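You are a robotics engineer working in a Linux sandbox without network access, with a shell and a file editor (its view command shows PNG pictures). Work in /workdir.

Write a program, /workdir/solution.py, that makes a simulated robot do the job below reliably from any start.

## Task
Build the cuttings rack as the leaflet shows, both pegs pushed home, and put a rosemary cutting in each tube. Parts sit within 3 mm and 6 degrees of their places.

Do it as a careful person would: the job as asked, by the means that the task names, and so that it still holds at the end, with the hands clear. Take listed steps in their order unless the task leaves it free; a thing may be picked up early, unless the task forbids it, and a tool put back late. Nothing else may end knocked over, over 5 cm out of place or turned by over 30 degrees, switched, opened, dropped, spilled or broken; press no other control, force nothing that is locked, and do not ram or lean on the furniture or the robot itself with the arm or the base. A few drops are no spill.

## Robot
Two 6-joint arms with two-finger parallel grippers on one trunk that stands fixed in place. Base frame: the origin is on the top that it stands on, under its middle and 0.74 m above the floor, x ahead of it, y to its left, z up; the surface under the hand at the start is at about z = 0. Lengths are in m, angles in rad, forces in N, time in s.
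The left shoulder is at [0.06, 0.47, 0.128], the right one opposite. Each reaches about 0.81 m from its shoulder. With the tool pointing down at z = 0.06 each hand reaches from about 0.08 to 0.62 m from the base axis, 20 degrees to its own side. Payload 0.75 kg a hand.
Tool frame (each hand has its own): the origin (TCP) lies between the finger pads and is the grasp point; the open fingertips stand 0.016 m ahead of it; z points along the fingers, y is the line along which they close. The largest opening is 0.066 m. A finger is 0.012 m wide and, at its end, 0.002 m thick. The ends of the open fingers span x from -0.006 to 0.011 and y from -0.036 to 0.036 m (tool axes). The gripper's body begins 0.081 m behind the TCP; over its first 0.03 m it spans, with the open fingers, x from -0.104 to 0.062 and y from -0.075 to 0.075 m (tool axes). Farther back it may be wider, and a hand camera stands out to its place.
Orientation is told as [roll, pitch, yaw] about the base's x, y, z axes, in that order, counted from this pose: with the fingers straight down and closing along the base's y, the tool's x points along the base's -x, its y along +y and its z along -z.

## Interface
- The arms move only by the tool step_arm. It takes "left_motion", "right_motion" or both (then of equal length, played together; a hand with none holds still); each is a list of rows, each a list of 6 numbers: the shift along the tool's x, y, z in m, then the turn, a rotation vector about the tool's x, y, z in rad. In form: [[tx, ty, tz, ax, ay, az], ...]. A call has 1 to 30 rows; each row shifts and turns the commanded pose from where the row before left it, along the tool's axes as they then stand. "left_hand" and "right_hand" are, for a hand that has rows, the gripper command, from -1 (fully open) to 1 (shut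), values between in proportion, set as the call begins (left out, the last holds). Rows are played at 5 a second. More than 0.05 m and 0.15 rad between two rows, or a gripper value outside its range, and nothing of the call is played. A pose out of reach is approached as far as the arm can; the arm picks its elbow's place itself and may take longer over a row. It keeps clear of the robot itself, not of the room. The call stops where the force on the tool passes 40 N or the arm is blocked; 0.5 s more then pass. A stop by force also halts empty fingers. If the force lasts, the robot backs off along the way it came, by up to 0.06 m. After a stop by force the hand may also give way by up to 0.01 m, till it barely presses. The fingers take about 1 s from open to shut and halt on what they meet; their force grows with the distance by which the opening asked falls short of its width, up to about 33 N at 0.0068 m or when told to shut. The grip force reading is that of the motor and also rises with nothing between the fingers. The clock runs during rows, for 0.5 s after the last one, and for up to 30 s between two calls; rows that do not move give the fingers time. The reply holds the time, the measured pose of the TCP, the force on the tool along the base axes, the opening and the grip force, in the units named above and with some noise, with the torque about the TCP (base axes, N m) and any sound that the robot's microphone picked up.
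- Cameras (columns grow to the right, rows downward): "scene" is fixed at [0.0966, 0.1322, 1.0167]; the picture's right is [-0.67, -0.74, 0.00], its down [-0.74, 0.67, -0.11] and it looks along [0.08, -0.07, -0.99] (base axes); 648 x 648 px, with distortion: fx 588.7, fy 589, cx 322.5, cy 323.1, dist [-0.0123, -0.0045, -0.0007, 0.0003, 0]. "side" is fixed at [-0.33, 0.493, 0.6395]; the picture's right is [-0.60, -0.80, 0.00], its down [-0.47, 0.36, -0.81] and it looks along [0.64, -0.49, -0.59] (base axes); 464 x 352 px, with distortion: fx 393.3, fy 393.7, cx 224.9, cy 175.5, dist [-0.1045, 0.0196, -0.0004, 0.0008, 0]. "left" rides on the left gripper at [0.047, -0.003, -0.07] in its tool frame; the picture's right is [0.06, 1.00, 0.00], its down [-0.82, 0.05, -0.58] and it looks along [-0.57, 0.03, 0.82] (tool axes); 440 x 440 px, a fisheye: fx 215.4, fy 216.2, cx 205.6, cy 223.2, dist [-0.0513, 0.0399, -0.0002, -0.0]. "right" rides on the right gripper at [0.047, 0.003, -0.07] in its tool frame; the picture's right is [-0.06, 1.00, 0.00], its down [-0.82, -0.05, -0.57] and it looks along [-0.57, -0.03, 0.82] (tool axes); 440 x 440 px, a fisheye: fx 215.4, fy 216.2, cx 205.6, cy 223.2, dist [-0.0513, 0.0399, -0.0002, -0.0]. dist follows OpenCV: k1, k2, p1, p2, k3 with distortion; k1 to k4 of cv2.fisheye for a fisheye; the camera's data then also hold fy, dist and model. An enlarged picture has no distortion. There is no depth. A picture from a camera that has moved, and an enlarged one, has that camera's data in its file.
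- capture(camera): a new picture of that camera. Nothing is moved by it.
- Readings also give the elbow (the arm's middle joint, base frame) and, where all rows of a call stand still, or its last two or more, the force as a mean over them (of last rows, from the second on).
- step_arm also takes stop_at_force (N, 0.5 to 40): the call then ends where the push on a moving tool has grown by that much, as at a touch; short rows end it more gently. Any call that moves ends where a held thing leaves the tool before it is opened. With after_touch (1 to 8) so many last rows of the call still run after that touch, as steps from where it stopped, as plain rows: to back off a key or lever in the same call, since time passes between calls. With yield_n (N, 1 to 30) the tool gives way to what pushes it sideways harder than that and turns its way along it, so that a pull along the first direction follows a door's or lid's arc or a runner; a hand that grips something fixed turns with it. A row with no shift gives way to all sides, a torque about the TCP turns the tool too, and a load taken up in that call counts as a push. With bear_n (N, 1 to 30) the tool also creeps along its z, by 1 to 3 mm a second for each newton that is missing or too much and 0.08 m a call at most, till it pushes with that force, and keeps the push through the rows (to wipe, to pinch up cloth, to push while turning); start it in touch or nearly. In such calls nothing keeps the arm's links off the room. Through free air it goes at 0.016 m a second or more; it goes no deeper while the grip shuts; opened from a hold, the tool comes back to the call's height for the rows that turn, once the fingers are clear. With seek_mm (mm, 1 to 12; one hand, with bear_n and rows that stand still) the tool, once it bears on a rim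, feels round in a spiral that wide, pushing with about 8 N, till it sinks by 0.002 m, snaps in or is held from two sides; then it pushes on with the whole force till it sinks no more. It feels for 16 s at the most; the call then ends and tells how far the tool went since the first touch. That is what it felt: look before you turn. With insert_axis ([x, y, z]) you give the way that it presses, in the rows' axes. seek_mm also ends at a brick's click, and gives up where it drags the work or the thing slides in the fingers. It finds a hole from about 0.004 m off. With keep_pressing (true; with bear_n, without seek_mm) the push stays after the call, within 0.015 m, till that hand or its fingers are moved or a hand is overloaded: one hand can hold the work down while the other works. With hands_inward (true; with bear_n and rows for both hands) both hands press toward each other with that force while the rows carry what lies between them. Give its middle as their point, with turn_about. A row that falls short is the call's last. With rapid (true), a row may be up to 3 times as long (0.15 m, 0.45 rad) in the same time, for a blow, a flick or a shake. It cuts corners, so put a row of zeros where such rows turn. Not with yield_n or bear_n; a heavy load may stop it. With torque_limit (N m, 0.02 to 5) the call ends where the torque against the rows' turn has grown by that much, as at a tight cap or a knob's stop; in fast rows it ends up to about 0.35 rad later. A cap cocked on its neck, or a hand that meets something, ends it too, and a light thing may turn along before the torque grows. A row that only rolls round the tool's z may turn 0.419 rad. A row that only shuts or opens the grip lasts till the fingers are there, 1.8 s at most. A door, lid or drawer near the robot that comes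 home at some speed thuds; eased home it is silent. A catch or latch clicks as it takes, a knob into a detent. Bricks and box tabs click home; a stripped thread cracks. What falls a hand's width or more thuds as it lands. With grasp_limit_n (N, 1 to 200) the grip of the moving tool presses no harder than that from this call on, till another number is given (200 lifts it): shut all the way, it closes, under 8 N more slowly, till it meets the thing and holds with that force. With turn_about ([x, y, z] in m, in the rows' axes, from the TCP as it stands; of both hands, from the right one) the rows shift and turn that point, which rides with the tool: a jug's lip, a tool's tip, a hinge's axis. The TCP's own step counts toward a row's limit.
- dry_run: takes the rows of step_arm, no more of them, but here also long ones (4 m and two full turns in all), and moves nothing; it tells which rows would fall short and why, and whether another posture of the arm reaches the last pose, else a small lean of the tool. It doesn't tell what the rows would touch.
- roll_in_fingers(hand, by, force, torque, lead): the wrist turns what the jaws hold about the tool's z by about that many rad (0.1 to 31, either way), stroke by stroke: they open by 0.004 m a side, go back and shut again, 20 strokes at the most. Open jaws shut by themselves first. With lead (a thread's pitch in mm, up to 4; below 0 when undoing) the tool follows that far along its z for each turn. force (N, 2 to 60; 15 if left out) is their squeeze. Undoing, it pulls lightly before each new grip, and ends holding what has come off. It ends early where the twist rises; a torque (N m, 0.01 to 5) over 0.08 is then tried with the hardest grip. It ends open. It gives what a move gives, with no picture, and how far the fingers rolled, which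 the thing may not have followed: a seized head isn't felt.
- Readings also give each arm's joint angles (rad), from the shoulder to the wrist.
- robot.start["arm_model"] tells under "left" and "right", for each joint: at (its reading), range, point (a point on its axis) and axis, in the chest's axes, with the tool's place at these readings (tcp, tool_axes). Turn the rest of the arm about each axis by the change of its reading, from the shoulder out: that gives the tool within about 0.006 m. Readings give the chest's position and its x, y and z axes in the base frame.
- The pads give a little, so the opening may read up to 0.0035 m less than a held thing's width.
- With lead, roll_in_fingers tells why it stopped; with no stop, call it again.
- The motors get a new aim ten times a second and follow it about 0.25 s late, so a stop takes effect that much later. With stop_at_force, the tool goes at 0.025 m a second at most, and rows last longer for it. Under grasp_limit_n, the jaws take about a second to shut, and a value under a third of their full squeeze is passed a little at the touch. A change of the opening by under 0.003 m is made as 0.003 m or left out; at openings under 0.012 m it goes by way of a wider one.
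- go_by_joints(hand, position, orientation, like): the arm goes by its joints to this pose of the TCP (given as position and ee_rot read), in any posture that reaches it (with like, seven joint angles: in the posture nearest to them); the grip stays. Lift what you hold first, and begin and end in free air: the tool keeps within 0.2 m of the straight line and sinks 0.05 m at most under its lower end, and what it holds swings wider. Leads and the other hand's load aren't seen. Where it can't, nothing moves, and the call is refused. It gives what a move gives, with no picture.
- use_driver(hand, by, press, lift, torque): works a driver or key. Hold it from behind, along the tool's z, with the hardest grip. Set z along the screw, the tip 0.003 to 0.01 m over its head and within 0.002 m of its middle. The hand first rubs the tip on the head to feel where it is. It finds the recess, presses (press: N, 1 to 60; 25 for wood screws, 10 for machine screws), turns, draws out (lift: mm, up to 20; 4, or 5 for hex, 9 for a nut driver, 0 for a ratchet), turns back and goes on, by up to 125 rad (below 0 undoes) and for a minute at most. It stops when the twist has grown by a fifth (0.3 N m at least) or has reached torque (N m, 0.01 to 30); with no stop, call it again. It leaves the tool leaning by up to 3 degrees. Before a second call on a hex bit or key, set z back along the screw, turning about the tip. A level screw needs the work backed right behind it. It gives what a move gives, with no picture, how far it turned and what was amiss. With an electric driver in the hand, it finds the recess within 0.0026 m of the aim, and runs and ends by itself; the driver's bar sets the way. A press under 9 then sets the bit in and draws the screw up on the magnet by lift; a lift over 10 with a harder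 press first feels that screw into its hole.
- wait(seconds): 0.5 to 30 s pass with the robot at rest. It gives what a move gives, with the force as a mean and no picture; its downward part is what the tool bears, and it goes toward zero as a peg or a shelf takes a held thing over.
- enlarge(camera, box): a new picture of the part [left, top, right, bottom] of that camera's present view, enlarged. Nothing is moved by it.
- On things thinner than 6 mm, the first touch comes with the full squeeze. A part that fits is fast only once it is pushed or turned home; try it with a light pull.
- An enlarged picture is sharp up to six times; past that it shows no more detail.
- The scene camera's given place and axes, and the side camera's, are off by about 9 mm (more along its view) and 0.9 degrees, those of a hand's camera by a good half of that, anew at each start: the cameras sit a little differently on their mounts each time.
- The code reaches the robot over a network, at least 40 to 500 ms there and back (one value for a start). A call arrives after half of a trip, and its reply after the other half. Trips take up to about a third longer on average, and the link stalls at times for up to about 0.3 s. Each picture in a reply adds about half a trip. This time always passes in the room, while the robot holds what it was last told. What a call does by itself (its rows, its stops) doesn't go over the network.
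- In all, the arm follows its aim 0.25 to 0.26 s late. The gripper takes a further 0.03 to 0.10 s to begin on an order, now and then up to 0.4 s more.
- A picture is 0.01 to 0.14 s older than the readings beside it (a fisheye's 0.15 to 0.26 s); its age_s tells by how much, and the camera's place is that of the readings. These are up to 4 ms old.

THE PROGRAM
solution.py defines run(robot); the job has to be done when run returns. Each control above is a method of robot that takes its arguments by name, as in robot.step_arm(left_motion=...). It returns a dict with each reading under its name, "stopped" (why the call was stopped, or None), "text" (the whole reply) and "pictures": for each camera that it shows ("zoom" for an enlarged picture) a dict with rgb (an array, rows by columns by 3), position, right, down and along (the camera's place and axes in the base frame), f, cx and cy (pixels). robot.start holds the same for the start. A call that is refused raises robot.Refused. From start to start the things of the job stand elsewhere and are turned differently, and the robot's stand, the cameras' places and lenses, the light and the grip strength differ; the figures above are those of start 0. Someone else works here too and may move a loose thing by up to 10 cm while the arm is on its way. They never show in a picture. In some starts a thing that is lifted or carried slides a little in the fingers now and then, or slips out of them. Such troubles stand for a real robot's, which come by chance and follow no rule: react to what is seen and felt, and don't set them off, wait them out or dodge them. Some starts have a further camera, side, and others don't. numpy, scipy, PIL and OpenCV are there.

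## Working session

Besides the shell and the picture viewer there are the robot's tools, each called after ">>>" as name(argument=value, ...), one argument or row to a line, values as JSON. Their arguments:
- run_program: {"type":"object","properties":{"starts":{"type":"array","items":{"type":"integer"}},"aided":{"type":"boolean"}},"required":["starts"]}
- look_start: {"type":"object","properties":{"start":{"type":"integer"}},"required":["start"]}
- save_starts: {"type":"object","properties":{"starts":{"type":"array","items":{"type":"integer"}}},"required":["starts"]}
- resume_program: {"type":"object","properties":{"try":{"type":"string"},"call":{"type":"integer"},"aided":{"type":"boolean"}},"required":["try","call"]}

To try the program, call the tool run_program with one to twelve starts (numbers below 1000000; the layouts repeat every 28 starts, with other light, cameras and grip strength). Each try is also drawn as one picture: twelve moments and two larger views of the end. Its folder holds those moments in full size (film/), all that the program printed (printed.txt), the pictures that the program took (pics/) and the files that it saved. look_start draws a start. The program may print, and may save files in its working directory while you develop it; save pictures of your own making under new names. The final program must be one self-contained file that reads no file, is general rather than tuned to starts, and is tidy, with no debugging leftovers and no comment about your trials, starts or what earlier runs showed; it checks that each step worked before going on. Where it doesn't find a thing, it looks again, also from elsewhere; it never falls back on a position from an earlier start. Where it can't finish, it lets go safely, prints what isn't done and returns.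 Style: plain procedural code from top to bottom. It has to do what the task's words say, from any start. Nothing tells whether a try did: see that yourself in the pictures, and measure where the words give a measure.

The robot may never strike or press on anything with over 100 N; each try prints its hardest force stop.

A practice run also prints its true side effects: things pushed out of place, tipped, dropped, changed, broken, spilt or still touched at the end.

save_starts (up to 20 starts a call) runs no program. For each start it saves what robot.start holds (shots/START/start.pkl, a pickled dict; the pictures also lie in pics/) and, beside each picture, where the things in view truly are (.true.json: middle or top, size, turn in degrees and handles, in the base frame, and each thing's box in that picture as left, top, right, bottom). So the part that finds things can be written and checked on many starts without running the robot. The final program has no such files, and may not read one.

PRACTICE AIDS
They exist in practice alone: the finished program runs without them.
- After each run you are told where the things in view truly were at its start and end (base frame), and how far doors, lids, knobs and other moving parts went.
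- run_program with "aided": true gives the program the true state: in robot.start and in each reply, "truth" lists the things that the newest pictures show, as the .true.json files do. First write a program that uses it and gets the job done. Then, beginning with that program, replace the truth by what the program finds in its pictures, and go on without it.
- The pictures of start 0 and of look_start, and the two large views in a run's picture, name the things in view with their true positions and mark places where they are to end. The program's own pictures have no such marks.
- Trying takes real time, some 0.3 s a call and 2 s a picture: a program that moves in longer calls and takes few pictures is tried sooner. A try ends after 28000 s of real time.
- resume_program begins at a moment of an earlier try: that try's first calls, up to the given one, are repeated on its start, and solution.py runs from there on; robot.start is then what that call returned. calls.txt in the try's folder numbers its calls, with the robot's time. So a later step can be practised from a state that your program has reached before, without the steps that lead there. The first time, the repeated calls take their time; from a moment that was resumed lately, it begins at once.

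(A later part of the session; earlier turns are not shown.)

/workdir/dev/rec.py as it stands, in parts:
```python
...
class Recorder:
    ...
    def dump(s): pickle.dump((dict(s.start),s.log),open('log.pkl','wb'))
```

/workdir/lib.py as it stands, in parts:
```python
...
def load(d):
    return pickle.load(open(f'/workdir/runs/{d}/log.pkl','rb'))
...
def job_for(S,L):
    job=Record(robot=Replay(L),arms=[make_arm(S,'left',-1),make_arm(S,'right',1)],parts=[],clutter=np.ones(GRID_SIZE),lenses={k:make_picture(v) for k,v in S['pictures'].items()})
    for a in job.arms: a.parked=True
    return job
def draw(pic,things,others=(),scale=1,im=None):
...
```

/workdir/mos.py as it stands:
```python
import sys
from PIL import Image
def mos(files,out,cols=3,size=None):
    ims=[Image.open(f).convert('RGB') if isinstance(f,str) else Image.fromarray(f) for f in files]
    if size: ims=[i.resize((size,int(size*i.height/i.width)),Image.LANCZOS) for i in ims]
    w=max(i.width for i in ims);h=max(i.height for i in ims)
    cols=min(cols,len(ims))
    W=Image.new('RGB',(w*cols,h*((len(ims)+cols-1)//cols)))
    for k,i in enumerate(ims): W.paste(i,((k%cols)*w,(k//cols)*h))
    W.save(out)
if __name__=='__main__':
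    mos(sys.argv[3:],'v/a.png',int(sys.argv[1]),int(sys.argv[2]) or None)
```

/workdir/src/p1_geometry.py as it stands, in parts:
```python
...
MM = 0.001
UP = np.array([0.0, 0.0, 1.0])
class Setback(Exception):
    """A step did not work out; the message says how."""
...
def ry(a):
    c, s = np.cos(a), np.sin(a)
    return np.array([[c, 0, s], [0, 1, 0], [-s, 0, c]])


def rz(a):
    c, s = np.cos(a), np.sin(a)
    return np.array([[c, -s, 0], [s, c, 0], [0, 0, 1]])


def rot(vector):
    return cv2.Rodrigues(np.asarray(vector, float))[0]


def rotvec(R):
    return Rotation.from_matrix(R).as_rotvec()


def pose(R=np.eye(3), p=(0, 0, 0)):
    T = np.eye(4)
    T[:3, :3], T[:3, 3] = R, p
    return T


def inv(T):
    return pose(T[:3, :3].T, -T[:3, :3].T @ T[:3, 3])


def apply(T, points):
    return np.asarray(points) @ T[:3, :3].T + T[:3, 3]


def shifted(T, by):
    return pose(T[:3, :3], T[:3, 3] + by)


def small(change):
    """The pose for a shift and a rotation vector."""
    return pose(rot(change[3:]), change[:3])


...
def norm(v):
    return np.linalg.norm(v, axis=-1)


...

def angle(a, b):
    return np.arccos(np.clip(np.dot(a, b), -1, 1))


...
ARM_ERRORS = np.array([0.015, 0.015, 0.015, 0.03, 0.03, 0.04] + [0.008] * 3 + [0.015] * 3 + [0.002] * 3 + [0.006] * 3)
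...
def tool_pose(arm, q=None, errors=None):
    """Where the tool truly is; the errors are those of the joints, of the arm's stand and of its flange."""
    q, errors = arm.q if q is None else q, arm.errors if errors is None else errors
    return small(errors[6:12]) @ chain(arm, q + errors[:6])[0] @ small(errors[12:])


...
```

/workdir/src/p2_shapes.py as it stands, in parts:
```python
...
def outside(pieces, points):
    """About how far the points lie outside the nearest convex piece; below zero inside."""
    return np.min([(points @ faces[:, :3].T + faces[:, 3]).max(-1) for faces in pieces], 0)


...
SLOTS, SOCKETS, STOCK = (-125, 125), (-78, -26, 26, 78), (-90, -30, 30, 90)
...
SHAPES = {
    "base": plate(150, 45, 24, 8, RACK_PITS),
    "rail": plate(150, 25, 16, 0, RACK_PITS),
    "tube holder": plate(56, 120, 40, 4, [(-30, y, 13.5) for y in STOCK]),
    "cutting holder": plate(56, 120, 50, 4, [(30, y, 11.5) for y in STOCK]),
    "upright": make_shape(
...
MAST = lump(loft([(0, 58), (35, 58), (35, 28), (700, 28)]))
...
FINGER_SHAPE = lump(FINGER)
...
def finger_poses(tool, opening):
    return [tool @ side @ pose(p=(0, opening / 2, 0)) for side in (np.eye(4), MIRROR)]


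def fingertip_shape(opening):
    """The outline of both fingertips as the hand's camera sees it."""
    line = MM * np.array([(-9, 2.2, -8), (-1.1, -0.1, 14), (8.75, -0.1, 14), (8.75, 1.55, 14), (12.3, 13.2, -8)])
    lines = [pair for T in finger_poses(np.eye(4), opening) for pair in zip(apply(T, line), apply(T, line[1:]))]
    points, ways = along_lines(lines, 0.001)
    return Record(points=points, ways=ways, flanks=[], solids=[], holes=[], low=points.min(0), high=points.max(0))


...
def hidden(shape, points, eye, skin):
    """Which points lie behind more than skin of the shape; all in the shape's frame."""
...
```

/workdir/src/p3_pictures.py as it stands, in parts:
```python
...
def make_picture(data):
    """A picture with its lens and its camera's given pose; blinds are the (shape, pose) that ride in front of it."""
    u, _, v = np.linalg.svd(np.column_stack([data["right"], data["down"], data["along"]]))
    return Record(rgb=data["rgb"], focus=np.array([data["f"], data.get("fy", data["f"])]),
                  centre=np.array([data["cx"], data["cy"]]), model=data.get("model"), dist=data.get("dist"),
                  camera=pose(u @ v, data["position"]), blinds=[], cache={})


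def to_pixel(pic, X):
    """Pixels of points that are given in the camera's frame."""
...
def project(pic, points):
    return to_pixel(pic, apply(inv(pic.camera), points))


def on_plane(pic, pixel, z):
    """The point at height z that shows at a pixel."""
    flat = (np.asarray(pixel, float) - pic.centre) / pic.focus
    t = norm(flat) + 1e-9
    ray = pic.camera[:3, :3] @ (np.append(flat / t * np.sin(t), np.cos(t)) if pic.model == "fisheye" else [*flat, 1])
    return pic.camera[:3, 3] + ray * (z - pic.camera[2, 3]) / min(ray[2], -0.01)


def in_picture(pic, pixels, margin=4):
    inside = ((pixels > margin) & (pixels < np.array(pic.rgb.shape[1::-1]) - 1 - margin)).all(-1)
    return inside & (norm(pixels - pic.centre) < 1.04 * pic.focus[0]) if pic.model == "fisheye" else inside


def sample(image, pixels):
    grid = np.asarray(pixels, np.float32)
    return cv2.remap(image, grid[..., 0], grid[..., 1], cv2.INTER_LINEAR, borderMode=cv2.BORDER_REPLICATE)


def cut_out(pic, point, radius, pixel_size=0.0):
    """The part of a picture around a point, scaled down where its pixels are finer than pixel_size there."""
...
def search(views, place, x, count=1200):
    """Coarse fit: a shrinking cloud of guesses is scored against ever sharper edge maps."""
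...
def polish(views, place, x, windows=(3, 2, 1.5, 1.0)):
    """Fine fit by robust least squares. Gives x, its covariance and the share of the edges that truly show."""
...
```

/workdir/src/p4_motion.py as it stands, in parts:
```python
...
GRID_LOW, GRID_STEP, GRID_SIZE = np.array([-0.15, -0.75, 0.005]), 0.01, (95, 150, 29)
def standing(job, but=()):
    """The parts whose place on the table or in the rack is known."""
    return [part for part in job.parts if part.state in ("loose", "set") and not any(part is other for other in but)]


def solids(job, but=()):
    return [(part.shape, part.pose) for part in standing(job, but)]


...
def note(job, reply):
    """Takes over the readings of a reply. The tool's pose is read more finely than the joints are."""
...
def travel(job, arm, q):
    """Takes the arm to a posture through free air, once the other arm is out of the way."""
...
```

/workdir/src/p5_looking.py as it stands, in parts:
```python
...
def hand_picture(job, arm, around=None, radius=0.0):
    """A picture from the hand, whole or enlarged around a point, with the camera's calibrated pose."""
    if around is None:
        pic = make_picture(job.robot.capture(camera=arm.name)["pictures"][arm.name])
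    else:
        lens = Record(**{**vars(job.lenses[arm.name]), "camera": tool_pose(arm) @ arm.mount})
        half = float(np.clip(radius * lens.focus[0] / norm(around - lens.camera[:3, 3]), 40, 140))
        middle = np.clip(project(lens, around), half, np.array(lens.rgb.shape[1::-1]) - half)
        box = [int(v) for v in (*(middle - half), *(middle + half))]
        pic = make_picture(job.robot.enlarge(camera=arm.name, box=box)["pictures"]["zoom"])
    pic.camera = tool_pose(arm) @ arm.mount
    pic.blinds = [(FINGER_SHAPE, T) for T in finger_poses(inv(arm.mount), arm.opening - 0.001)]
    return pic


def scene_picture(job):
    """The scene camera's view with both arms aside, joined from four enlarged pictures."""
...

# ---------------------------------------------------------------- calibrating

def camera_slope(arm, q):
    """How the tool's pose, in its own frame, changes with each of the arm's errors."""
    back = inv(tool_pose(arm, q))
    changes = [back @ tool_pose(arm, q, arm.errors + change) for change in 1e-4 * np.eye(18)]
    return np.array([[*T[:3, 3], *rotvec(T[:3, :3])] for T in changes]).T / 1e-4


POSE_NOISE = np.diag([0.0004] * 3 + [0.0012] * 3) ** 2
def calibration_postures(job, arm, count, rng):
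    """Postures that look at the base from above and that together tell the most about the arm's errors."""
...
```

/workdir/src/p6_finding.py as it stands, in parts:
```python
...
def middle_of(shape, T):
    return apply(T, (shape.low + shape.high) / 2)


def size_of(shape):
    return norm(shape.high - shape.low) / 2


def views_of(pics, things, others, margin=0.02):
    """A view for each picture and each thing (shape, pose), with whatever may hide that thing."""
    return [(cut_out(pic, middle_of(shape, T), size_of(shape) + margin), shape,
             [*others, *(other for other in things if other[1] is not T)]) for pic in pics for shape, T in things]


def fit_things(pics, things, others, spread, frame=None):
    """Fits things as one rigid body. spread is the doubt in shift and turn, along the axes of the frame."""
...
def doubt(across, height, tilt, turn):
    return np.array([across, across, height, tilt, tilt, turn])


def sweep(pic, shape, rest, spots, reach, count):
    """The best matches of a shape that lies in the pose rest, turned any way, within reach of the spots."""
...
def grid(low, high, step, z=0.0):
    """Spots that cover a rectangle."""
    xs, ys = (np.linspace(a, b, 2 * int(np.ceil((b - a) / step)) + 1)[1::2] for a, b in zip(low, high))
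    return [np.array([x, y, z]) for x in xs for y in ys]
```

View /workdir/v/a.png

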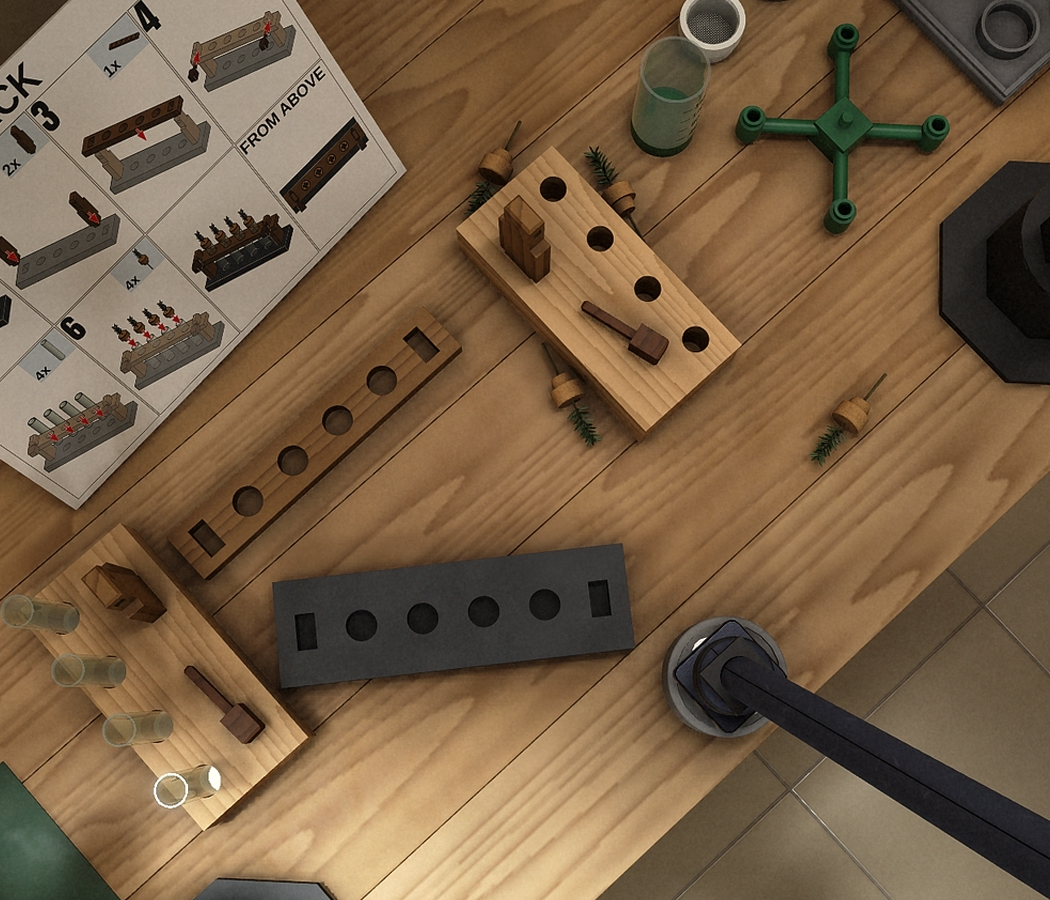

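```bash
cd /workdir; python - <<'E'
import re
s=open('src/p5_looking.py').read()
i=s.index('# ---------------------------------------------------------------- calibrating')
open('src/p7_calibrating.py','w').write(s[i:])
open('src/p5_looking.py','w').write(s[:i])
E
cat >> src/p6_finding.py <<'E'
def lying(kind, turn, height):
    """A part's pose when it lies with its middle over the origin."""
    return shifted(pose(turn), UP * height - turn @ middle_of(SHAPES[kind], np.eye(4)))


RESTS = {kind: [np.eye(4)] for kind in ("base", "rail", "tube holder", "cutting holder")}
RESTS.update({kind: [lying(kind, ry(np.pi / 2), height)]
              for kind, height in (("upright", 0.008), ("peg", 0.01), ("tube", 0.0125), ("cutting", 0.0145))})
STOCKED = {("tube holder", "upright"): [(30, 60, 24)], ("cutting holder", "upright"): [(-30, 60, 34)],
           ("tube holder", "tube"): [(-30, y, 4) for y in STOCK],
           ("cutting holder", "cutting"): [(30, y, 50) for y in STOCK]}
WANTED = {"base": 1, "cutting holder": 1, "tube holder": 1, "rail": 1, "upright": 2, "peg": 2, "tube": 4, "cutting": 4}
TABLE = (0.0, -0.55), (0.6, 0.6)


def chroma(pic):
    """How much redder and how much bluer than green each pixel is, counted from the colour of the table."""
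    if "chroma" not in pic.cache:
        value = np.log(cv2.GaussianBlur(pic.rgb.astype(np.float32), (0, 0), 0.8) + 4)
        tint = value[..., ::2] - value[..., 1:2]
        pixels = project(pic, np.array(grid((0.05, -0.3), (0.45, 0.45), 0.01)))
        pixels = pixels[in_picture(pic, pixels)]
        table = sample(tint, pixels[None])[0] if len(pixels) > 20 else tint.reshape(-1, 2)
        warm = table[:, 0] - table[:, 1]
        pic.cache["chroma"] = tint - np.median(table[warm >= np.median(warm)], 0)
    return pic.cache["chroma"]


def greenery(pic):
    red, blue = np.moveaxis(chroma(pic), 2, 0)
    return np.clip((-red - 0.5 * np.maximum(blue, 0) - 0.15) / 0.15, 0, 1)


def leafy(pic, T, others):
    """How well the colours bear out a cutting at T: green where its leaves are and none on its cork."""
    share = []
    for heights, radius in ((np.linspace(0.02, 0.048, 8), 0.004), (np.linspace(-0.004, 0.01, 4), 0.006)):
        points = apply(T, [(x * radius, y * radius, z) for z in heights for x, y in ((1, 0), (0, 1), (-1, 0), (0, -1))])
        seen = in_picture(pic, project(pic, points))
        for shape, at in others:
            seen &= ~hidden(shape, apply(inv(at), points), apply(inv(at), pic.camera[:3, 3]), 0.002)
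        share.append(sample(greenery(pic), project(pic, points[seen])[None]).mean() if seen.sum() > 5 else 0.3)
    return float(np.clip(share[0] / 0.35, 0, 1) * np.clip(1.3 - 2 * share[1], 0, 1))


def green_spots(pic):
    """Places on the table with about as much green as a cutting has."""
    green = cv2.morphologyEx((greenery(pic) > 0.5).astype(np.uint8), cv2.MORPH_CLOSE, np.ones((5, 5), np.uint8))
    _, _, stats, middles = cv2.connectedComponentsWithStats(green)
    spots = [(on_plane(pic, middle, 0.015), area) for middle, area in zip(middles[1:], stats[1:, 4])]
    return [spot * [1, 1, 0] for spot, area in spots if (spot[:2] > TABLE[0]).all() and (spot[:2] < TABLE[1]).all()
            and 4e-5 < area * (norm(spot - pic.camera[:3, 3]) / pic.focus[0]) ** 2 < 2.5e-3]


E
cat > c2.py <<'E'
from lib import *
ims=[]
for d in sys.argv[1:]:
    S,L=load(d); job=job_for(S,L); pic=scene_picture(job)
    im=pic.rgb.copy(); g=greenery(pic); im[g>0.5]=(0,255,255)
    for s in green_spots(pic): cv2.circle(im,tuple(project(pic,s+[0,0,.015]).astype(int).tolist()),25,(255,0,0),2)
    ims.append(im[:1000,:1150])
mos(ims,'v/a.png',2,800)
E
python c2.py 010_start0 010_start1
```

```text
(no output)
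```

View /workdir/v/a.png

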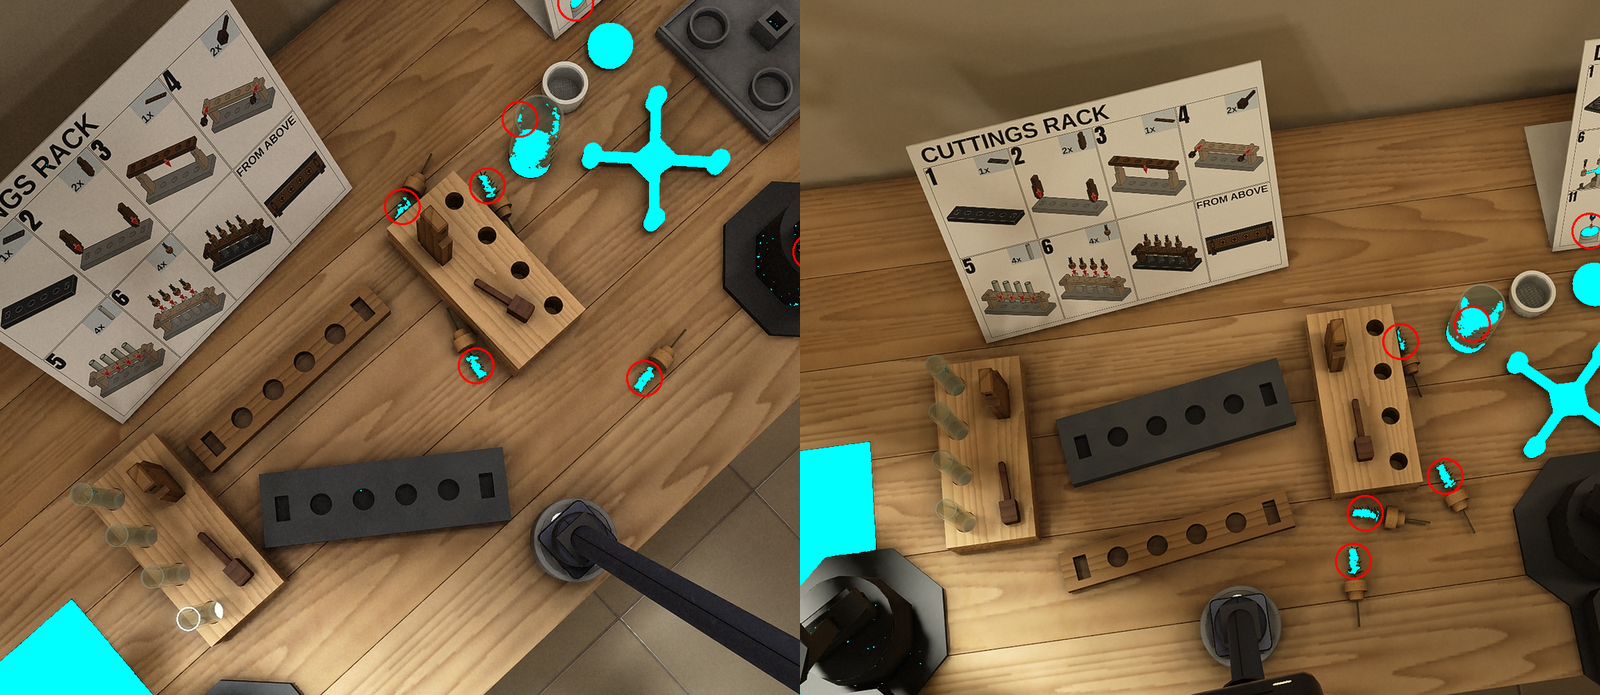

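```bash
cd /workdir; cat >> src/p6_finding.py <<'E'
def collides(job, shape, T):
    """Whether a part at T would take up room that a known part takes."""
    middle = (shape.low + shape.high) / 2
    points = apply(T, middle + 0.7 * (shape.points[::5] - middle))
    for other, at in solids(job):
        local = apply(inv(at), points)
        inside = outside(other.solids, local) < 0
        if other.holes and other is not shape:
            inside &= outside(other.holes, local) > 0
        if inside.mean() > 0.25:
            return True
    return False


def appraise(job, pics, kind, T, spread, but=()):
    """Fits a part near T. Gives how well the pictures bear it out, and its pose."""
    others = solids(job, but)
    fit = fit_things(pics, [(SHAPES[kind], T)], others, spread)
    T, score = fit.change @ T, fit.support * min(1, fit.count / 40)
    return score * (max(leafy(pic, T, others) for pic in pics) if kind == "cutting" else 1), T


def guesses(job, pic, kind):
    """Batches of poses in which a part may be, from the likeliest to a search of the whole table."""
    shape, holders = SHAPES[kind], [part for part in standing(job) if part.kind.endswith("holder")]
    yield [part.pose for part in job.parts if part.kind == kind and part.state == "lost"]
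    yield [holder.pose @ pose(p=np.array(at) * MM) for holder in holders for at in STOCKED.get((holder.kind, kind), [])]
    if kind == "cutting":
        yield [T for spot in green_spots(pic) for _, T in sweep(pic, shape, RESTS[kind], [spot], 0.04, 4)]
    if kind == "peg":
        tops = [apply(holder.pose, spot) for holder in holders
                for spot in grid((-0.07, -0.13), (0.07, 0.13), 0.14, holder.shape.high[2])]
        yield [T for _, T in sweep(pic, shape, RESTS[kind], tops, 0.07, 6)]
    spots = [spot for spot in grid(*TABLE, 0.17) if in_picture(pic, project(pic, spot))]
    yield [T for _, T in sweep(pic, shape, RESTS[kind], spots, 0.085, 8)]


def count_of(job, kind):
    return sum(part.kind == kind and part.state != "lost" for part in job.parts)


def find(job, pic, kind):
    """Adds the parts of a kind that are missing and that the picture shows."""
    shape = SHAPES[kind]
    for batch in guesses(job, pic, kind) if count_of(job, kind) < WANTED[kind] else ():
        spread = doubt(0.003, job.height_doubt, 0.003, 0.04 if size_of(shape) > 0.1 else 0.08)
        fits = [appraise(job, [pic], kind, T, spread) for T in batch if not collides(job, shape, T)]
        for score, T in sorted(fits, key=lambda fit: -fit[0]):
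            DEBUG(kind, score, T)
            if score > ENOUGH[kind] and not collides(job, shape, T):
                job.parts.append(Record(kind=kind, shape=shape, pose=T, state="loose"))
                if count_of(job, kind) == WANTED[kind]:
                    return


def level_scene_camera(job, pic):
    """Corrects the scene camera's height and tilt, from the big flat parts all lying on one table."""
    plates, pivot = standing(job), pose(p=(0.28, 0.08, 0))
    pic.camera = shifted(pic.camera, -UP * np.median([part.pose[2, 3] for part in plates]))
    given, others = pic.camera, [(MAST, np.eye(4))]
    tops = [apply(part.pose, UP * part.shape.high[2]) - UP * part.pose[2, 3] for part in plates]

    def place(x):
        camera = pivot @ small(np.array([0, 0, 0.006, 0.016, 0.016, 0]) * [0, 0, *x[:3], 0]) @ inv(pivot) @ given
        placed = []
        for part, top, own in zip(plates, tops, x[3:].reshape(-1, 3)):
            ray = (camera @ inv(given))[:3, :3] @ (top - given[:3, 3])
            spot = camera[:3, 3] + ray * (top[2] - camera[2, 3]) / ray[2] + [*0.002 * own[:2], -top[2]]
            placed.append((camera, pose(rz(np.arctan2(*part.pose[1::-1, 0]) + 0.01 * own[2]), spot)))
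        return placed

    x = np.zeros(3 + 3 * len(plates))
    views = views_of([pic], [(part.shape, T) for part, (_, T) in zip(plates, place(x))], others)
    views = [(near, shape, others) for near, shape, _ in views]
    for part, (camera, T) in zip(plates, place(polish(views, place, x, (3, 2, 2, 1.5, 1, 1)).x)):
        part.pose, pic.camera = T, camera
    job.lenses["scene"].camera, job.height_doubt = pic.camera, 0.001


E
python - <<'E'
s=open('/workdir/src/p6_finding.py').read()
s=s.replace('RESTS = {kind: [np.eye(4)]','RESTS = {kind: np.eye(4)').replace('{kind: [lying(kind, ry(np.pi / 2), height)]','{kind: lying(kind, ry(np.pi / 2), height)')
s=s.replace('TABLE = (','ENOUGH = {"base": 0.6, "cutting holder": 0.6, "tube holder": 0.6, "rail": 0.6, "upright": 0.4, "peg": 0.5, "tube": 0.25,\n          "cutting": 0.35}\nTABLE = (')
open('/workdir/src/p6_finding.py','w').write(s)
s=open('/workdir/lib.py').read()
s=s.replace("parts=[],","parts=[],height_doubt=0.01,")
s+='''
NAMES={'base':'slate base','rail':'oak rail','upright':'oak upright','peg':'walnut peg','tube':'clear tube','cutting':'corked cutting'}
def miss(truth,kind,T):
    c=[np.array(t['centre']) for t in truth if t['name']==NAMES.get(kind)]
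    if not c: return np.zeros(3)
    d=middle_of(SHAPES[kind],T)-np.array(c); return d[norm(d).argmin()]*1000
def DEBUG(*a): pass
'''
open('/workdir/lib.py','w').write(s)
E
cat > c3.py <<'E'
import lib
from lib import *
ims=[]
for d in sys.argv[1:]:
    S,L=load(d); job=job_for(S,L); pic=scene_picture(job); truth=[r for n,k,r in L if n=='capture'][0]['truth']
    lib.DEBUG=lambda k,s,T: print('   ',k,round(s,2),miss(truth,k,T).round(1),T[2,3].round(4))
    for i,kind in enumerate(WANTED):
        t=time.time(); find(job,pic,kind); print(kind,count_of(job,kind),'%.1f'%(time.time()-t))
        if i==3:
            c0=pic.camera; level_scene_camera(job,pic); print((pic.camera-c0)[:3,3],np.degrees(rotvec(pic.camera[:3,:3]@c0[:3,:3].T)),[miss(truth,p.kind,p.pose) for p in job.parts])
    ims.append(draw(pic,solids(job))[:1000,:1150])
mos(ims,'v/a.png',2,900)
E
python c3.py 010_start0 010_start1
```

```text
    base 0.84 [-5.3 22.3 -5. ] -0.005
base 1 8.0
    cutting holder 0.87 [0. 0. 0.] -0.0105
cutting holder 1 5.2
    tube holder 0.74 [0. 0. 0.] -0.0018
tube holder 1 5.0
    rail 0.88 [-4.8 23.3 -6.6] -0.0066
rail 1 5.9
[0.002 0.017 0.006] [-0.952  0.094 -0.   ] [array([-5.271, 22.586,  0.   ]), array([0., 0., 0.]), array([0., 0., 0.]), array([-4.928, 23.323, -0.   ])]
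    upright 0.83 [-3.6 23.4 -0.6] 0.0339
    upright 0.82 [-5.9 23.7 -0.6] 0.0239
upright 2 0.1
    peg 0.9 [-5.7 23.2 -0.1] 0.0499
    peg 0.84 [-4.3 22.5 -0.1] 0.0599
peg 2 0.5
    tube 0.76 [-5.8 23.1 -0.4] 0.0041
    tube 0.75 [-6.  23.1 -0.4] 0.0041
    tube 0.68 [-6.  23.3 -0.4] 0.0041
    tube 0.64 [-6.2 23.7 -0.5] 0.004
tube 4 0.2
    cutting 0.0 [-47.5 -79.2  40.4] 0.0499
    cutting 0.0 [ 12.  -78.5  40.4] 0.0499
    cutting 0.0 [-28.1  76.9  39.4] 0.0499
    cutting 0.0 [-63.4  15.1  39.4] 0.0499
    cutting 0.82 [-3.9 22.  -0.5] 0.0145
    cutting 0.8 [-3.6 23.2 -0.6] 0.0144
    cutting 0.77 [-4.  24.1 -0.5] 0.0145
    cutting 0.73 [-4.4 23.   0.4] 0.0144
cutting 4 3.2
    base 0.85 [ -7.5   0.1 -17.4] -0.0174
base 1 8.7
    cutting holder 0.88 [0. 0. 0.] -0.017
cutting holder 1 5.6
    tube holder 0.79 [0. 0. 0.] -0.0162
tube holder 1 4.9
    rail 0.88 [ -7.9   0.7 -16.7] -0.0167
rail 1 6.2
[-0.003 -0.     0.017] [ 0.003 -0.133 -0.   ] [array([-7.503,  0.098,  0.   ]), array([0., 0., 0.]), array([0., 0., 0.]), array([-7.834,  0.797,  0.   ])]
    upright 0.83 [-6.6  0.6 -0.5] 0.034
    upright 0.74 [-8.   0.9 -0.5] 0.024
upright 2 0.1
    peg 0.83 [-6.5 -0.2 -0.1] 0.0599
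    peg 0.83 [-8.5  0.2 -0.1] 0.0499
peg 2 0.5
    tube 0.65 [-7.8  0.6 -0.4] 0.0041
    tube 0.64 [-8.   1.  -0.5] 0.004
    tube 0.63 [-8.1  1.  -0.5] 0.004
    tube 0.6 [-8.3  1.  -0.5] 0.004
tube 4 0.2
    cutting 0.0 [ 58.8 -11.5  39.5] 0.05
    cutting 0.0 [-83.9  46.2  40.4] 0.0499
    cutting 0.0 [-23.8  45.8  40.4] 0.0499
    cutting 0.0 [35.  46.7 40.4] 0.0499
    cutting 0.8 [-7.  -0.3 -0.4] 0.0146
    cutting 0.74 [-7.4  0.9  0.4] 0.0144
    cutting 0.74 [-7.3 -0.7 -0.4] 0.0146
    cutting 0.73 [-6.2 -0.9 -0.4] 0.0146
cutting 4 1.7
```

```bash
cd /workdir; python - <<'E'
s=open('/workdir/src/p6_finding.py').read()
a=s.index('def level_scene_camera'); 
s=s[:a]+'''def level_scene_camera(job, pic):
    """Corrects the scene camera's height and tilt, from the big flat parts all lying on one table."""
    plates, given = standing(job), pic.camera
    tops = [apply(part.pose, UP * part.shape.high[2]) for part in plates]
    views = [(cut_out(pic, top, 0.18), part.shape, [(MAST, np.eye(4))]) for part, top in zip(plates, tops)]
    table = np.median([part.pose[2, 3] for part in plates])

    def place(x):
        turn, eye, placed = rot([0.016 * x[0], 0.016 * x[1], 0]), given[:3, 3] + UP * (0.006 * x[2] - table), []
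        for part, top, own in zip(plates, tops, x[3:].reshape(-1, 3)):
            ray, height = turn @ (top - given[:3, 3]), part.shape.high[2]
            spot = eye + ray * (height - eye[2]) / ray[2] + [*0.002 * own[:2], -height]
            placed.append((pose(turn @ given[:3, :3], eye), pose(rz(heading(part.pose) + 0.01 * own[2]), spot)))
        return placed

    fit = polish(views, place, np.zeros(3 + 3 * len(plates)), (3, 2, 2, 1.5, 1, 1))
    for part, (camera, T) in zip(plates, place(fit.x)):
        part.pose, pic.camera = T, camera
    job.lenses["scene"].camera, job.height_doubt = pic.camera, 0.001


'''
open('/workdir/src/p6_finding.py','w').write(s)
s=open('/workdir/src/p1_geometry.py').read()
s=s.replace('''def angle(a, b):''','''def heading(T):
    return np.arctan2(T[1, 0], T[0, 0])


def angle(a, b):''')
open('/workdir/src/p1_geometry.py','w').write(s)
s=open('/workdir/src/p5_looking.py').read()
s=s.replace('''    pic.camera = tool_pose(arm) @ arm.mount
    pic.blinds = [(FINGER_SHAPE, T) for T in finger_poses(inv(arm.mount), arm.opening - 0.001)]
    return pic
''','''    pic.q, pic.opening = arm.q, arm.opening
    return seat(arm, pic)


def seat(arm, pic):
    """Gives a hand's picture the camera pose that the calibration tells, and the fingers in front of it."""
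    pic.camera = tool_pose(arm, pic.q) @ arm.mount
    pic.blinds = [(FINGER_SHAPE, T) for T in finger_poses(inv(arm.mount), pic.opening - 0.001)]
    return pic
''')
open('/workdir/src/p5_looking.py','w').write(s)
E
cat >> src/p7_calibrating.py <<'E'
def fit_mount(arm, pics):
    """Finds where the camera sits on the hand, from how it sees the fingertips."""
    shape, spread = fingertip_shape(pics[0].opening), doubt(0.0045, 0.0045, 0.007, 0.007)
    views = [(Record(**{**vars(pic), "blinds": []}), shape, []) for pic in pics]

    def place(x):
        return [(arm.mount @ small(x * spread), np.eye(4))] * len(views)

    fit = polish(views, place, search(views, place, np.zeros(6)))
    arm.mount = place(fit.x)[0][0]
    return fit.support


def learn_from(job, arm, pic):
    """One Kalman step on the arm's errors, from where a picture shows the big parts. Tells whether it fitted."""
    J, tool = camera_slope(arm, pic.q), tool_pose(arm, pic.q)
    root = np.linalg.cholesky(J @ arm.spread @ J.T + POSE_NOISE)
    things = [(part.shape, part.pose) for part in standing(job) if size_of(part.shape) > 0.1]
    others = solids(job)
    views = [(seat(arm, pic), shape, [other for other in others if other[1] is not T]) for shape, T in things]

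    def place(x):
        camera = tool @ small(root @ x) @ arm.mount
        return [(camera, T) for _, T in things]

    fit = polish(views, place, search(views, place, search(views, place, np.zeros(6)), 600))
    DEBUG('learn', fit.support, fit.count, fit.x)
    if fit.support < 0.5 or fit.count < 80 or norm(fit.x) > 7:
        return False
    gain = arm.spread @ J.T @ np.linalg.inv(root).T
    arm.errors = arm.errors + gain @ fit.x
    arm.spread = arm.spread - gain @ (np.eye(6) - fit.covariance) @ gain.T
    return True


def calibrate(job, arm):
    """Looks at the table from several postures and fits the arm's errors. Gives the pictures."""
    pics, rng = [], np.random.default_rng(0)
    for _ in range(3):
        for q in calibration_postures(job, arm, 8, rng):
            travel(job, arm, q)
            pics.append(hand_picture(job, arm))
        fit_mount(arm, pics)
        for _ in range(2):
            arm.spread = np.diag(ARM_ERRORS ** 2)
            good = [pic for pic in pics if learn_from(job, arm, pic)]
        if len(good) >= 6:
            return [seat(arm, pic) for pic in good]
    raise Setback(f"the {arm.name} hand's pictures do not match the table")


def map_clutter(job, pics):
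    """Distances to whatever else stands about: all room that no picture shows to be in front of bare wood."""
    points = GRID_LOW + GRID_STEP * np.moveaxis(np.indices(GRID_SIZE), 0, -1).reshape(-1, 3)
    filled = np.ones(len(points), bool)
    for pic in pics:
        clear = (norm(chroma(pic)) < 0.22).astype(np.uint8)
        for shape, T in solids(job):
            X = apply(inv(pic.camera) @ T, shape.corners)
            if X[:, 2].min() > 0.02:
                cv2.fillConvexPoly(clear, cv2.convexHull(to_pixel(pic, X).round().astype(np.int32)), 1)
        clear = cv2.erode(cv2.morphologyEx(clear, cv2.MORPH_CLOSE, np.ones((5, 5), np.uint8)), np.ones((3, 3), np.uint8))
        X = apply(inv(pic.camera), points[filled])
        pixels = to_pixel(pic, X)
        seen = (X[:, 2] > 0.02) & in_picture(pic, pixels)
        filled[np.flatnonzero(filled)[seen][clear[tuple(pixels[seen].round().astype(int).T[::-1])] > 0]] = False
    job.clutter = GRID_STEP * (distance_transform_edt(~np.logical_and.accumulate(filled.reshape(GRID_SIZE), 2)) - 0.5)


E
cat >> lib.py <<'E'
def hand_pics(job,L,zoom=False):
    out={'left':[],'right':[]}
    for n,k,r in L:
        if r and 'left_position' in r: note(job,r)
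        elif r and k.get('camera') in out and (n=='capture' or zoom):
            arm=job.arms[k['camera']=='right']; pic=make_picture(list(r['pictures'].values())[0]); pic.q,pic.opening=arm.q,arm.opening
            out[arm.name].append(seat(arm,pic))
    return out
def first_survey(job,pic):
    for i,kind in enumerate(WANTED):
        find(job,pic,kind)
        if i==3: level_scene_camera(job,pic)
E
cat > c4.py <<'E'
import lib
from lib import *
ims=[]
for d in sys.argv[1:]:
    S,L=load(d); job=job_for(S,L); pic=scene_picture(job); truth=[r for n,k,r in L if n=='capture'][0]['truth']
    first_survey(job,pic); print([miss(truth,p.kind,p.pose).round(1) for p in job.parts if p.kind in('base','rail')])
    lib.DEBUG=lambda k,*a: print('   ',k,round(a[0],2),a[1],a[2].round(1))
    H=hand_pics(job,L); allp=[pic]
    for arm in job.arms:
        t=time.time(); m0=arm.mount; print('mount',fit_mount(arm,H[arm.name]),(inv(m0)@arm.mount)[:3,3]*1000,time.time()-t)
        arm.spread=np.diag(ARM_ERRORS**2)
        good=[p for p in H[arm.name] if learn_from(job,arm,p)]
        print(len(good),arm.errors/ARM_ERRORS,time.time()-t)
        allp+=[seat(arm,p) for p in good]
    t=time.time(); map_clutter(job,allp); print(time.time()-t)
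    h=(job.clutter<0).sum(2); ims.append(cv2.applyColorMap(cv2.resize((h[::-1,::-1]*8.7).astype(np.uint8),None,fx=5,fy=5,interpolation=0),cv2.COLORMAP_TURBO)[...,::-1])
    job.robot=None; pickle.dump((job,allp),open(f'/tmp/job_{d}.pkl','wb'))
mos(ims,'v/a.png',2)
E
python c4.py 010_start0 010_start1
```

```text
[array([-7. ,  5.6,  0. ]), array([-6.6,  6.4,  0. ])]
mount 0.9232804288778222 [-4.362 -0.703 -0.269] 0.46227359771728516
    learn 0.8 1234 [ 0.6  0.3  0.   0.2 -0.1 -0.4]
    learn 0.82 1290 [ 0.1 -0.4  0.  -0.4 -0.5 -0.3]
    learn 0.81 1085 [-0.6  0.6  0.3  0.5 -0.7  0.1]
    learn 0.83 1196 [ 1.  -0.2  0.1  0.  -0.4  0.5]
    learn 0.79 1112 [ 0.1 -0.3 -0.2 -0.2 -0.5 -0. ]
    learn 0.81 1261 [ 0.4  0.7 -0.4 -0.4 -0.6 -0.6]
    learn 0.83 1482 [ 0.4  0.5  0.3  0.5 -0.2  0.2]
    learn 0.84 1201 [0.4 0.3 0.2 0.6 0.2 0.6]
8 [ 0.135 -0.159  0.828 -0.237 -0.006  0.447 -0.367  0.6    0.03  -0.017 -0.162  0.214 -0.11   0.212  0.203  0.738 -0.997 -0.06 ] 2.255614757537842
mount 0.8796257973374424 [ 5.19   7.985 -2.979] 0.768282413482666
    learn 0.83 1357 [ 0.8  0.1  0.6 -0.8 -0.5  0.2]
    learn 0.85 1206 [ 0.1  0.6 -0.1 -1.  -0.6 -0.4]
    learn 0.8 1056 [ 1.   0.6  0.4 -0.9 -0.4 -0.5]
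    learn 0.8 1320 [ 0.1 -0.7 -0.8 -0.3 -0.6  0.1]
    learn 0.8 1344 [ 1.2 -0.2 -0.2  0.1  0.5  0.7]
    learn 0.83 1237 [-0.6 -0.1  0.1 -1.4 -0.5  1.2]
    learn 0.85 1028 [-0.3  0.2  0.4  0.2 -0.1 -0.3]
    learn 0.79 1318 [ 0.1 -0.5  0.5 -0.7 -0.4 -0.9]
8 [ 0.461 -0.053 -0.248 -0.052 -0.694  0.09  -1.007  0.753  0.066 -0.024  0.313 -0.266 -0.136  0.272  0.511 -0.465 -1.906 -0.004] 2.6804606914520264
0.6264665126800537Traceback (most recent call last):
  File "/workdir/c4.py", line 6, in <module>
    first_survey(job,pic); print([miss(truth,p.kind,p.pose).round(1) for p in job.parts if p.kind in('base','rail')])
    ~~~~~~~~~~~~^^^^^^^^^
  File "/workdir/lib.py", line 42, in first_survey
    find(job,pic,kind)
    ~~~~^^^^^^^^^^^^^^
  File "/workdir/src/p6_finding.py", line 175, in find
    DEBUG(kind, score, T)
    ~~~~~^^^^^^^^^^^^^^^^
  File "/workdir/c4.py", line 7, in <lambda>
    lib.DEBUG=lambda k,*a: print('   ',k,round(a[0],2),a[1],a[2].round(1))
                                                            ~^^^
IndexError: tuple index out of range
```

View /workdir/v/a.png

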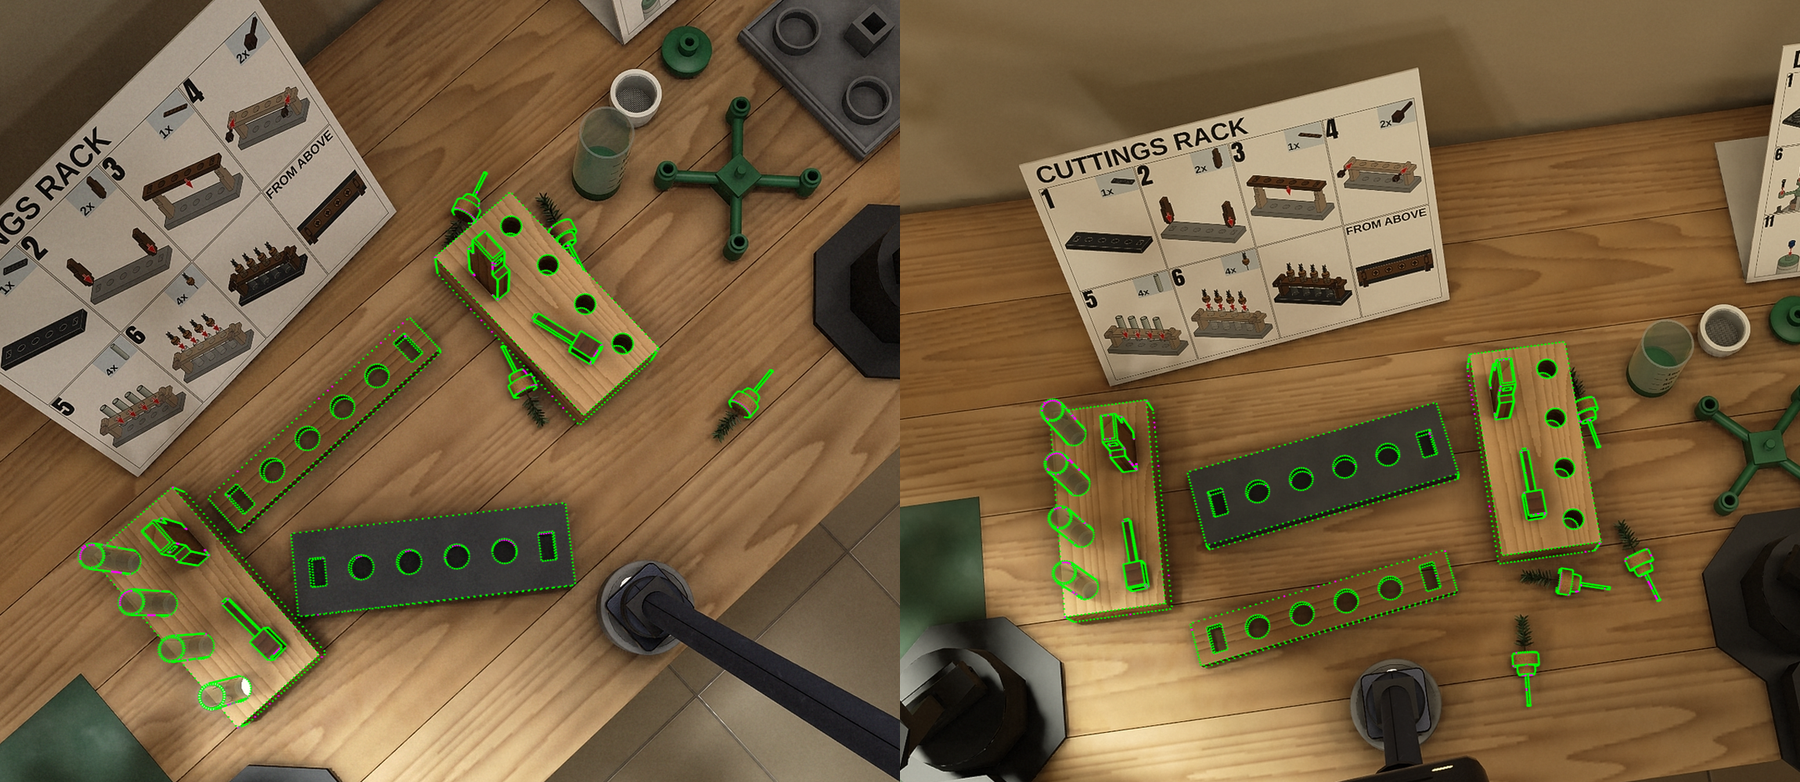

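```bash
cd /workdir; sed -i "s/    lib.DEBUG=lambda k,\*a: print('   ',k,round(a\[0\],2),a\[1\],a\[2\].round(1))/    lib.DEBUG=lambda k,*a: k=='learn' and print('(%.2f %.1f)'%(a[0],norm(a[2])),end=' ')/" c4.py; python c4.py 010_start0 010_start1
```

```text
[array([-7. ,  5.6,  0. ]), array([-6.6,  6.4,  0. ])]
mount 0.9232804288778222 [-4.362 -0.703 -0.269] 0.4965553283691406
(0.80 0.8) (0.82 0.8) (0.81 1.3) (0.83 1.2) (0.79 0.6) (0.81 1.3) (0.83 0.9) (0.84 1.0) 8 [ 0.135 -0.159  0.828 -0.237 -0.006  0.447 -0.367  0.6    0.03  -0.017 -0.162  0.214 -0.11   0.212  0.203  0.738 -0.997 -0.06 ] 2.485708713531494
mount 0.8796257973374424 [ 5.19   7.985 -2.979] 0.5328750610351562
(0.83 1.4) (0.85 1.4) (0.80 1.7) (0.80 1.3) (0.80 1.5) (0.83 2.0) (0.85 0.6) (0.79 1.4) 8 [ 0.461 -0.053 -0.248 -0.052 -0.694  0.09  -1.007  0.753  0.066 -0.024  0.313 -0.266 -0.136  0.272  0.511 -0.465 -1.906 -0.004] 2.5196821689605713
0.9896981716156006
[array([-4.2,  0.2,  0. ]), array([-4.6,  0.9,  0. ])]
mount 0.9016973205961226 [ 1.245  1.552 -3.046] 0.4349038600921631
(0.87 2.5) (0.81 1.1) (0.86 1.9) (0.82 1.3) (0.79 2.2) (0.81 2.7) (0.80 2.3) (0.80 2.7) 8 [ 0.597 -0.139 -0.229 -1.936  1.431  0.775 -0.172 -0.197 -0.235  0.157  0.144 -0.442 -0.142  0.162  0.631 -0.043 -0.822 -0.116] 1.9798893928527832
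mount 0.9156208908201822 [-2.259  4.12  -2.994] 0.4500772953033447
(0.80 0.8) (0.77 1.0) (0.82 0.6) (0.79 2.5) (0.76 2.2) (0.83 1.6) (0.79 1.6) (0.78 2.9) 8 [ 0.079  0.172  0.749  0.481 -0.546  0.087 -0.122 -0.184  0.128 -0.069 -0.455 -0.097  0.     0.124  0.608  0.289 -1.014  0.016] 2.3224453926086426
0.5621323585510254
```

View /workdir/v/a.png

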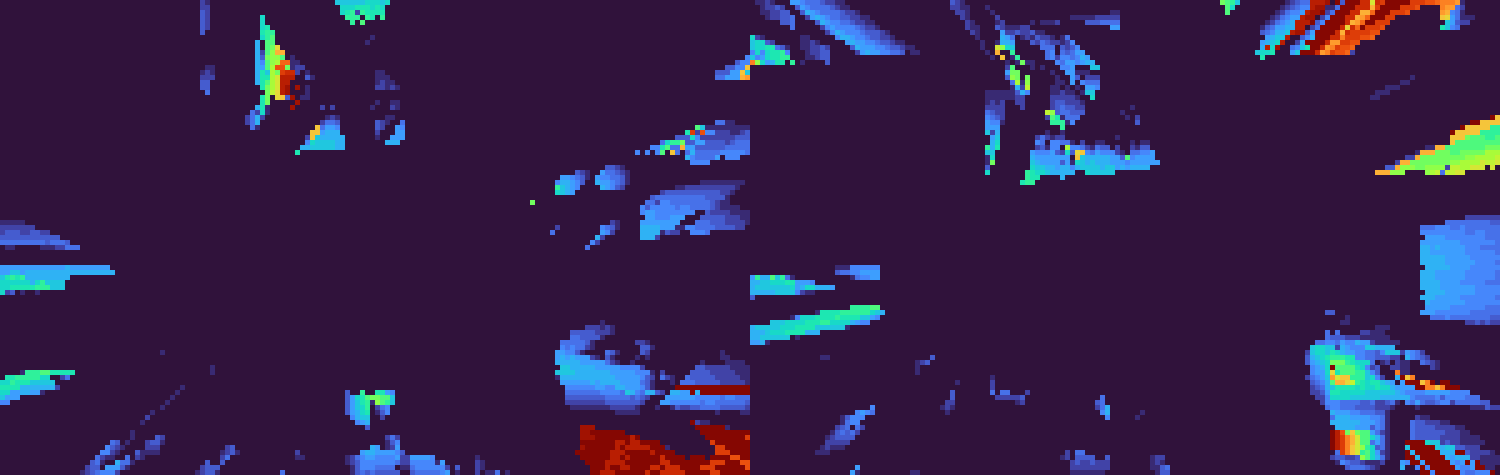

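```bash
cd /workdir; cat > c5.py <<'E'
from lib import *
job,P=pickle.load(open('/tmp/job_010_start0.pkl','rb')); ims=[]
for pic in P[:15]:
    im=pic.rgb.copy(); m=norm(chroma(pic))<0.22; im[m]=im[m]//2+np.uint8([0,0,120]); ims.append(im)
mos(ims,'v/a.png',5,330)
E
python c5.py
```

```text
(no output)
```

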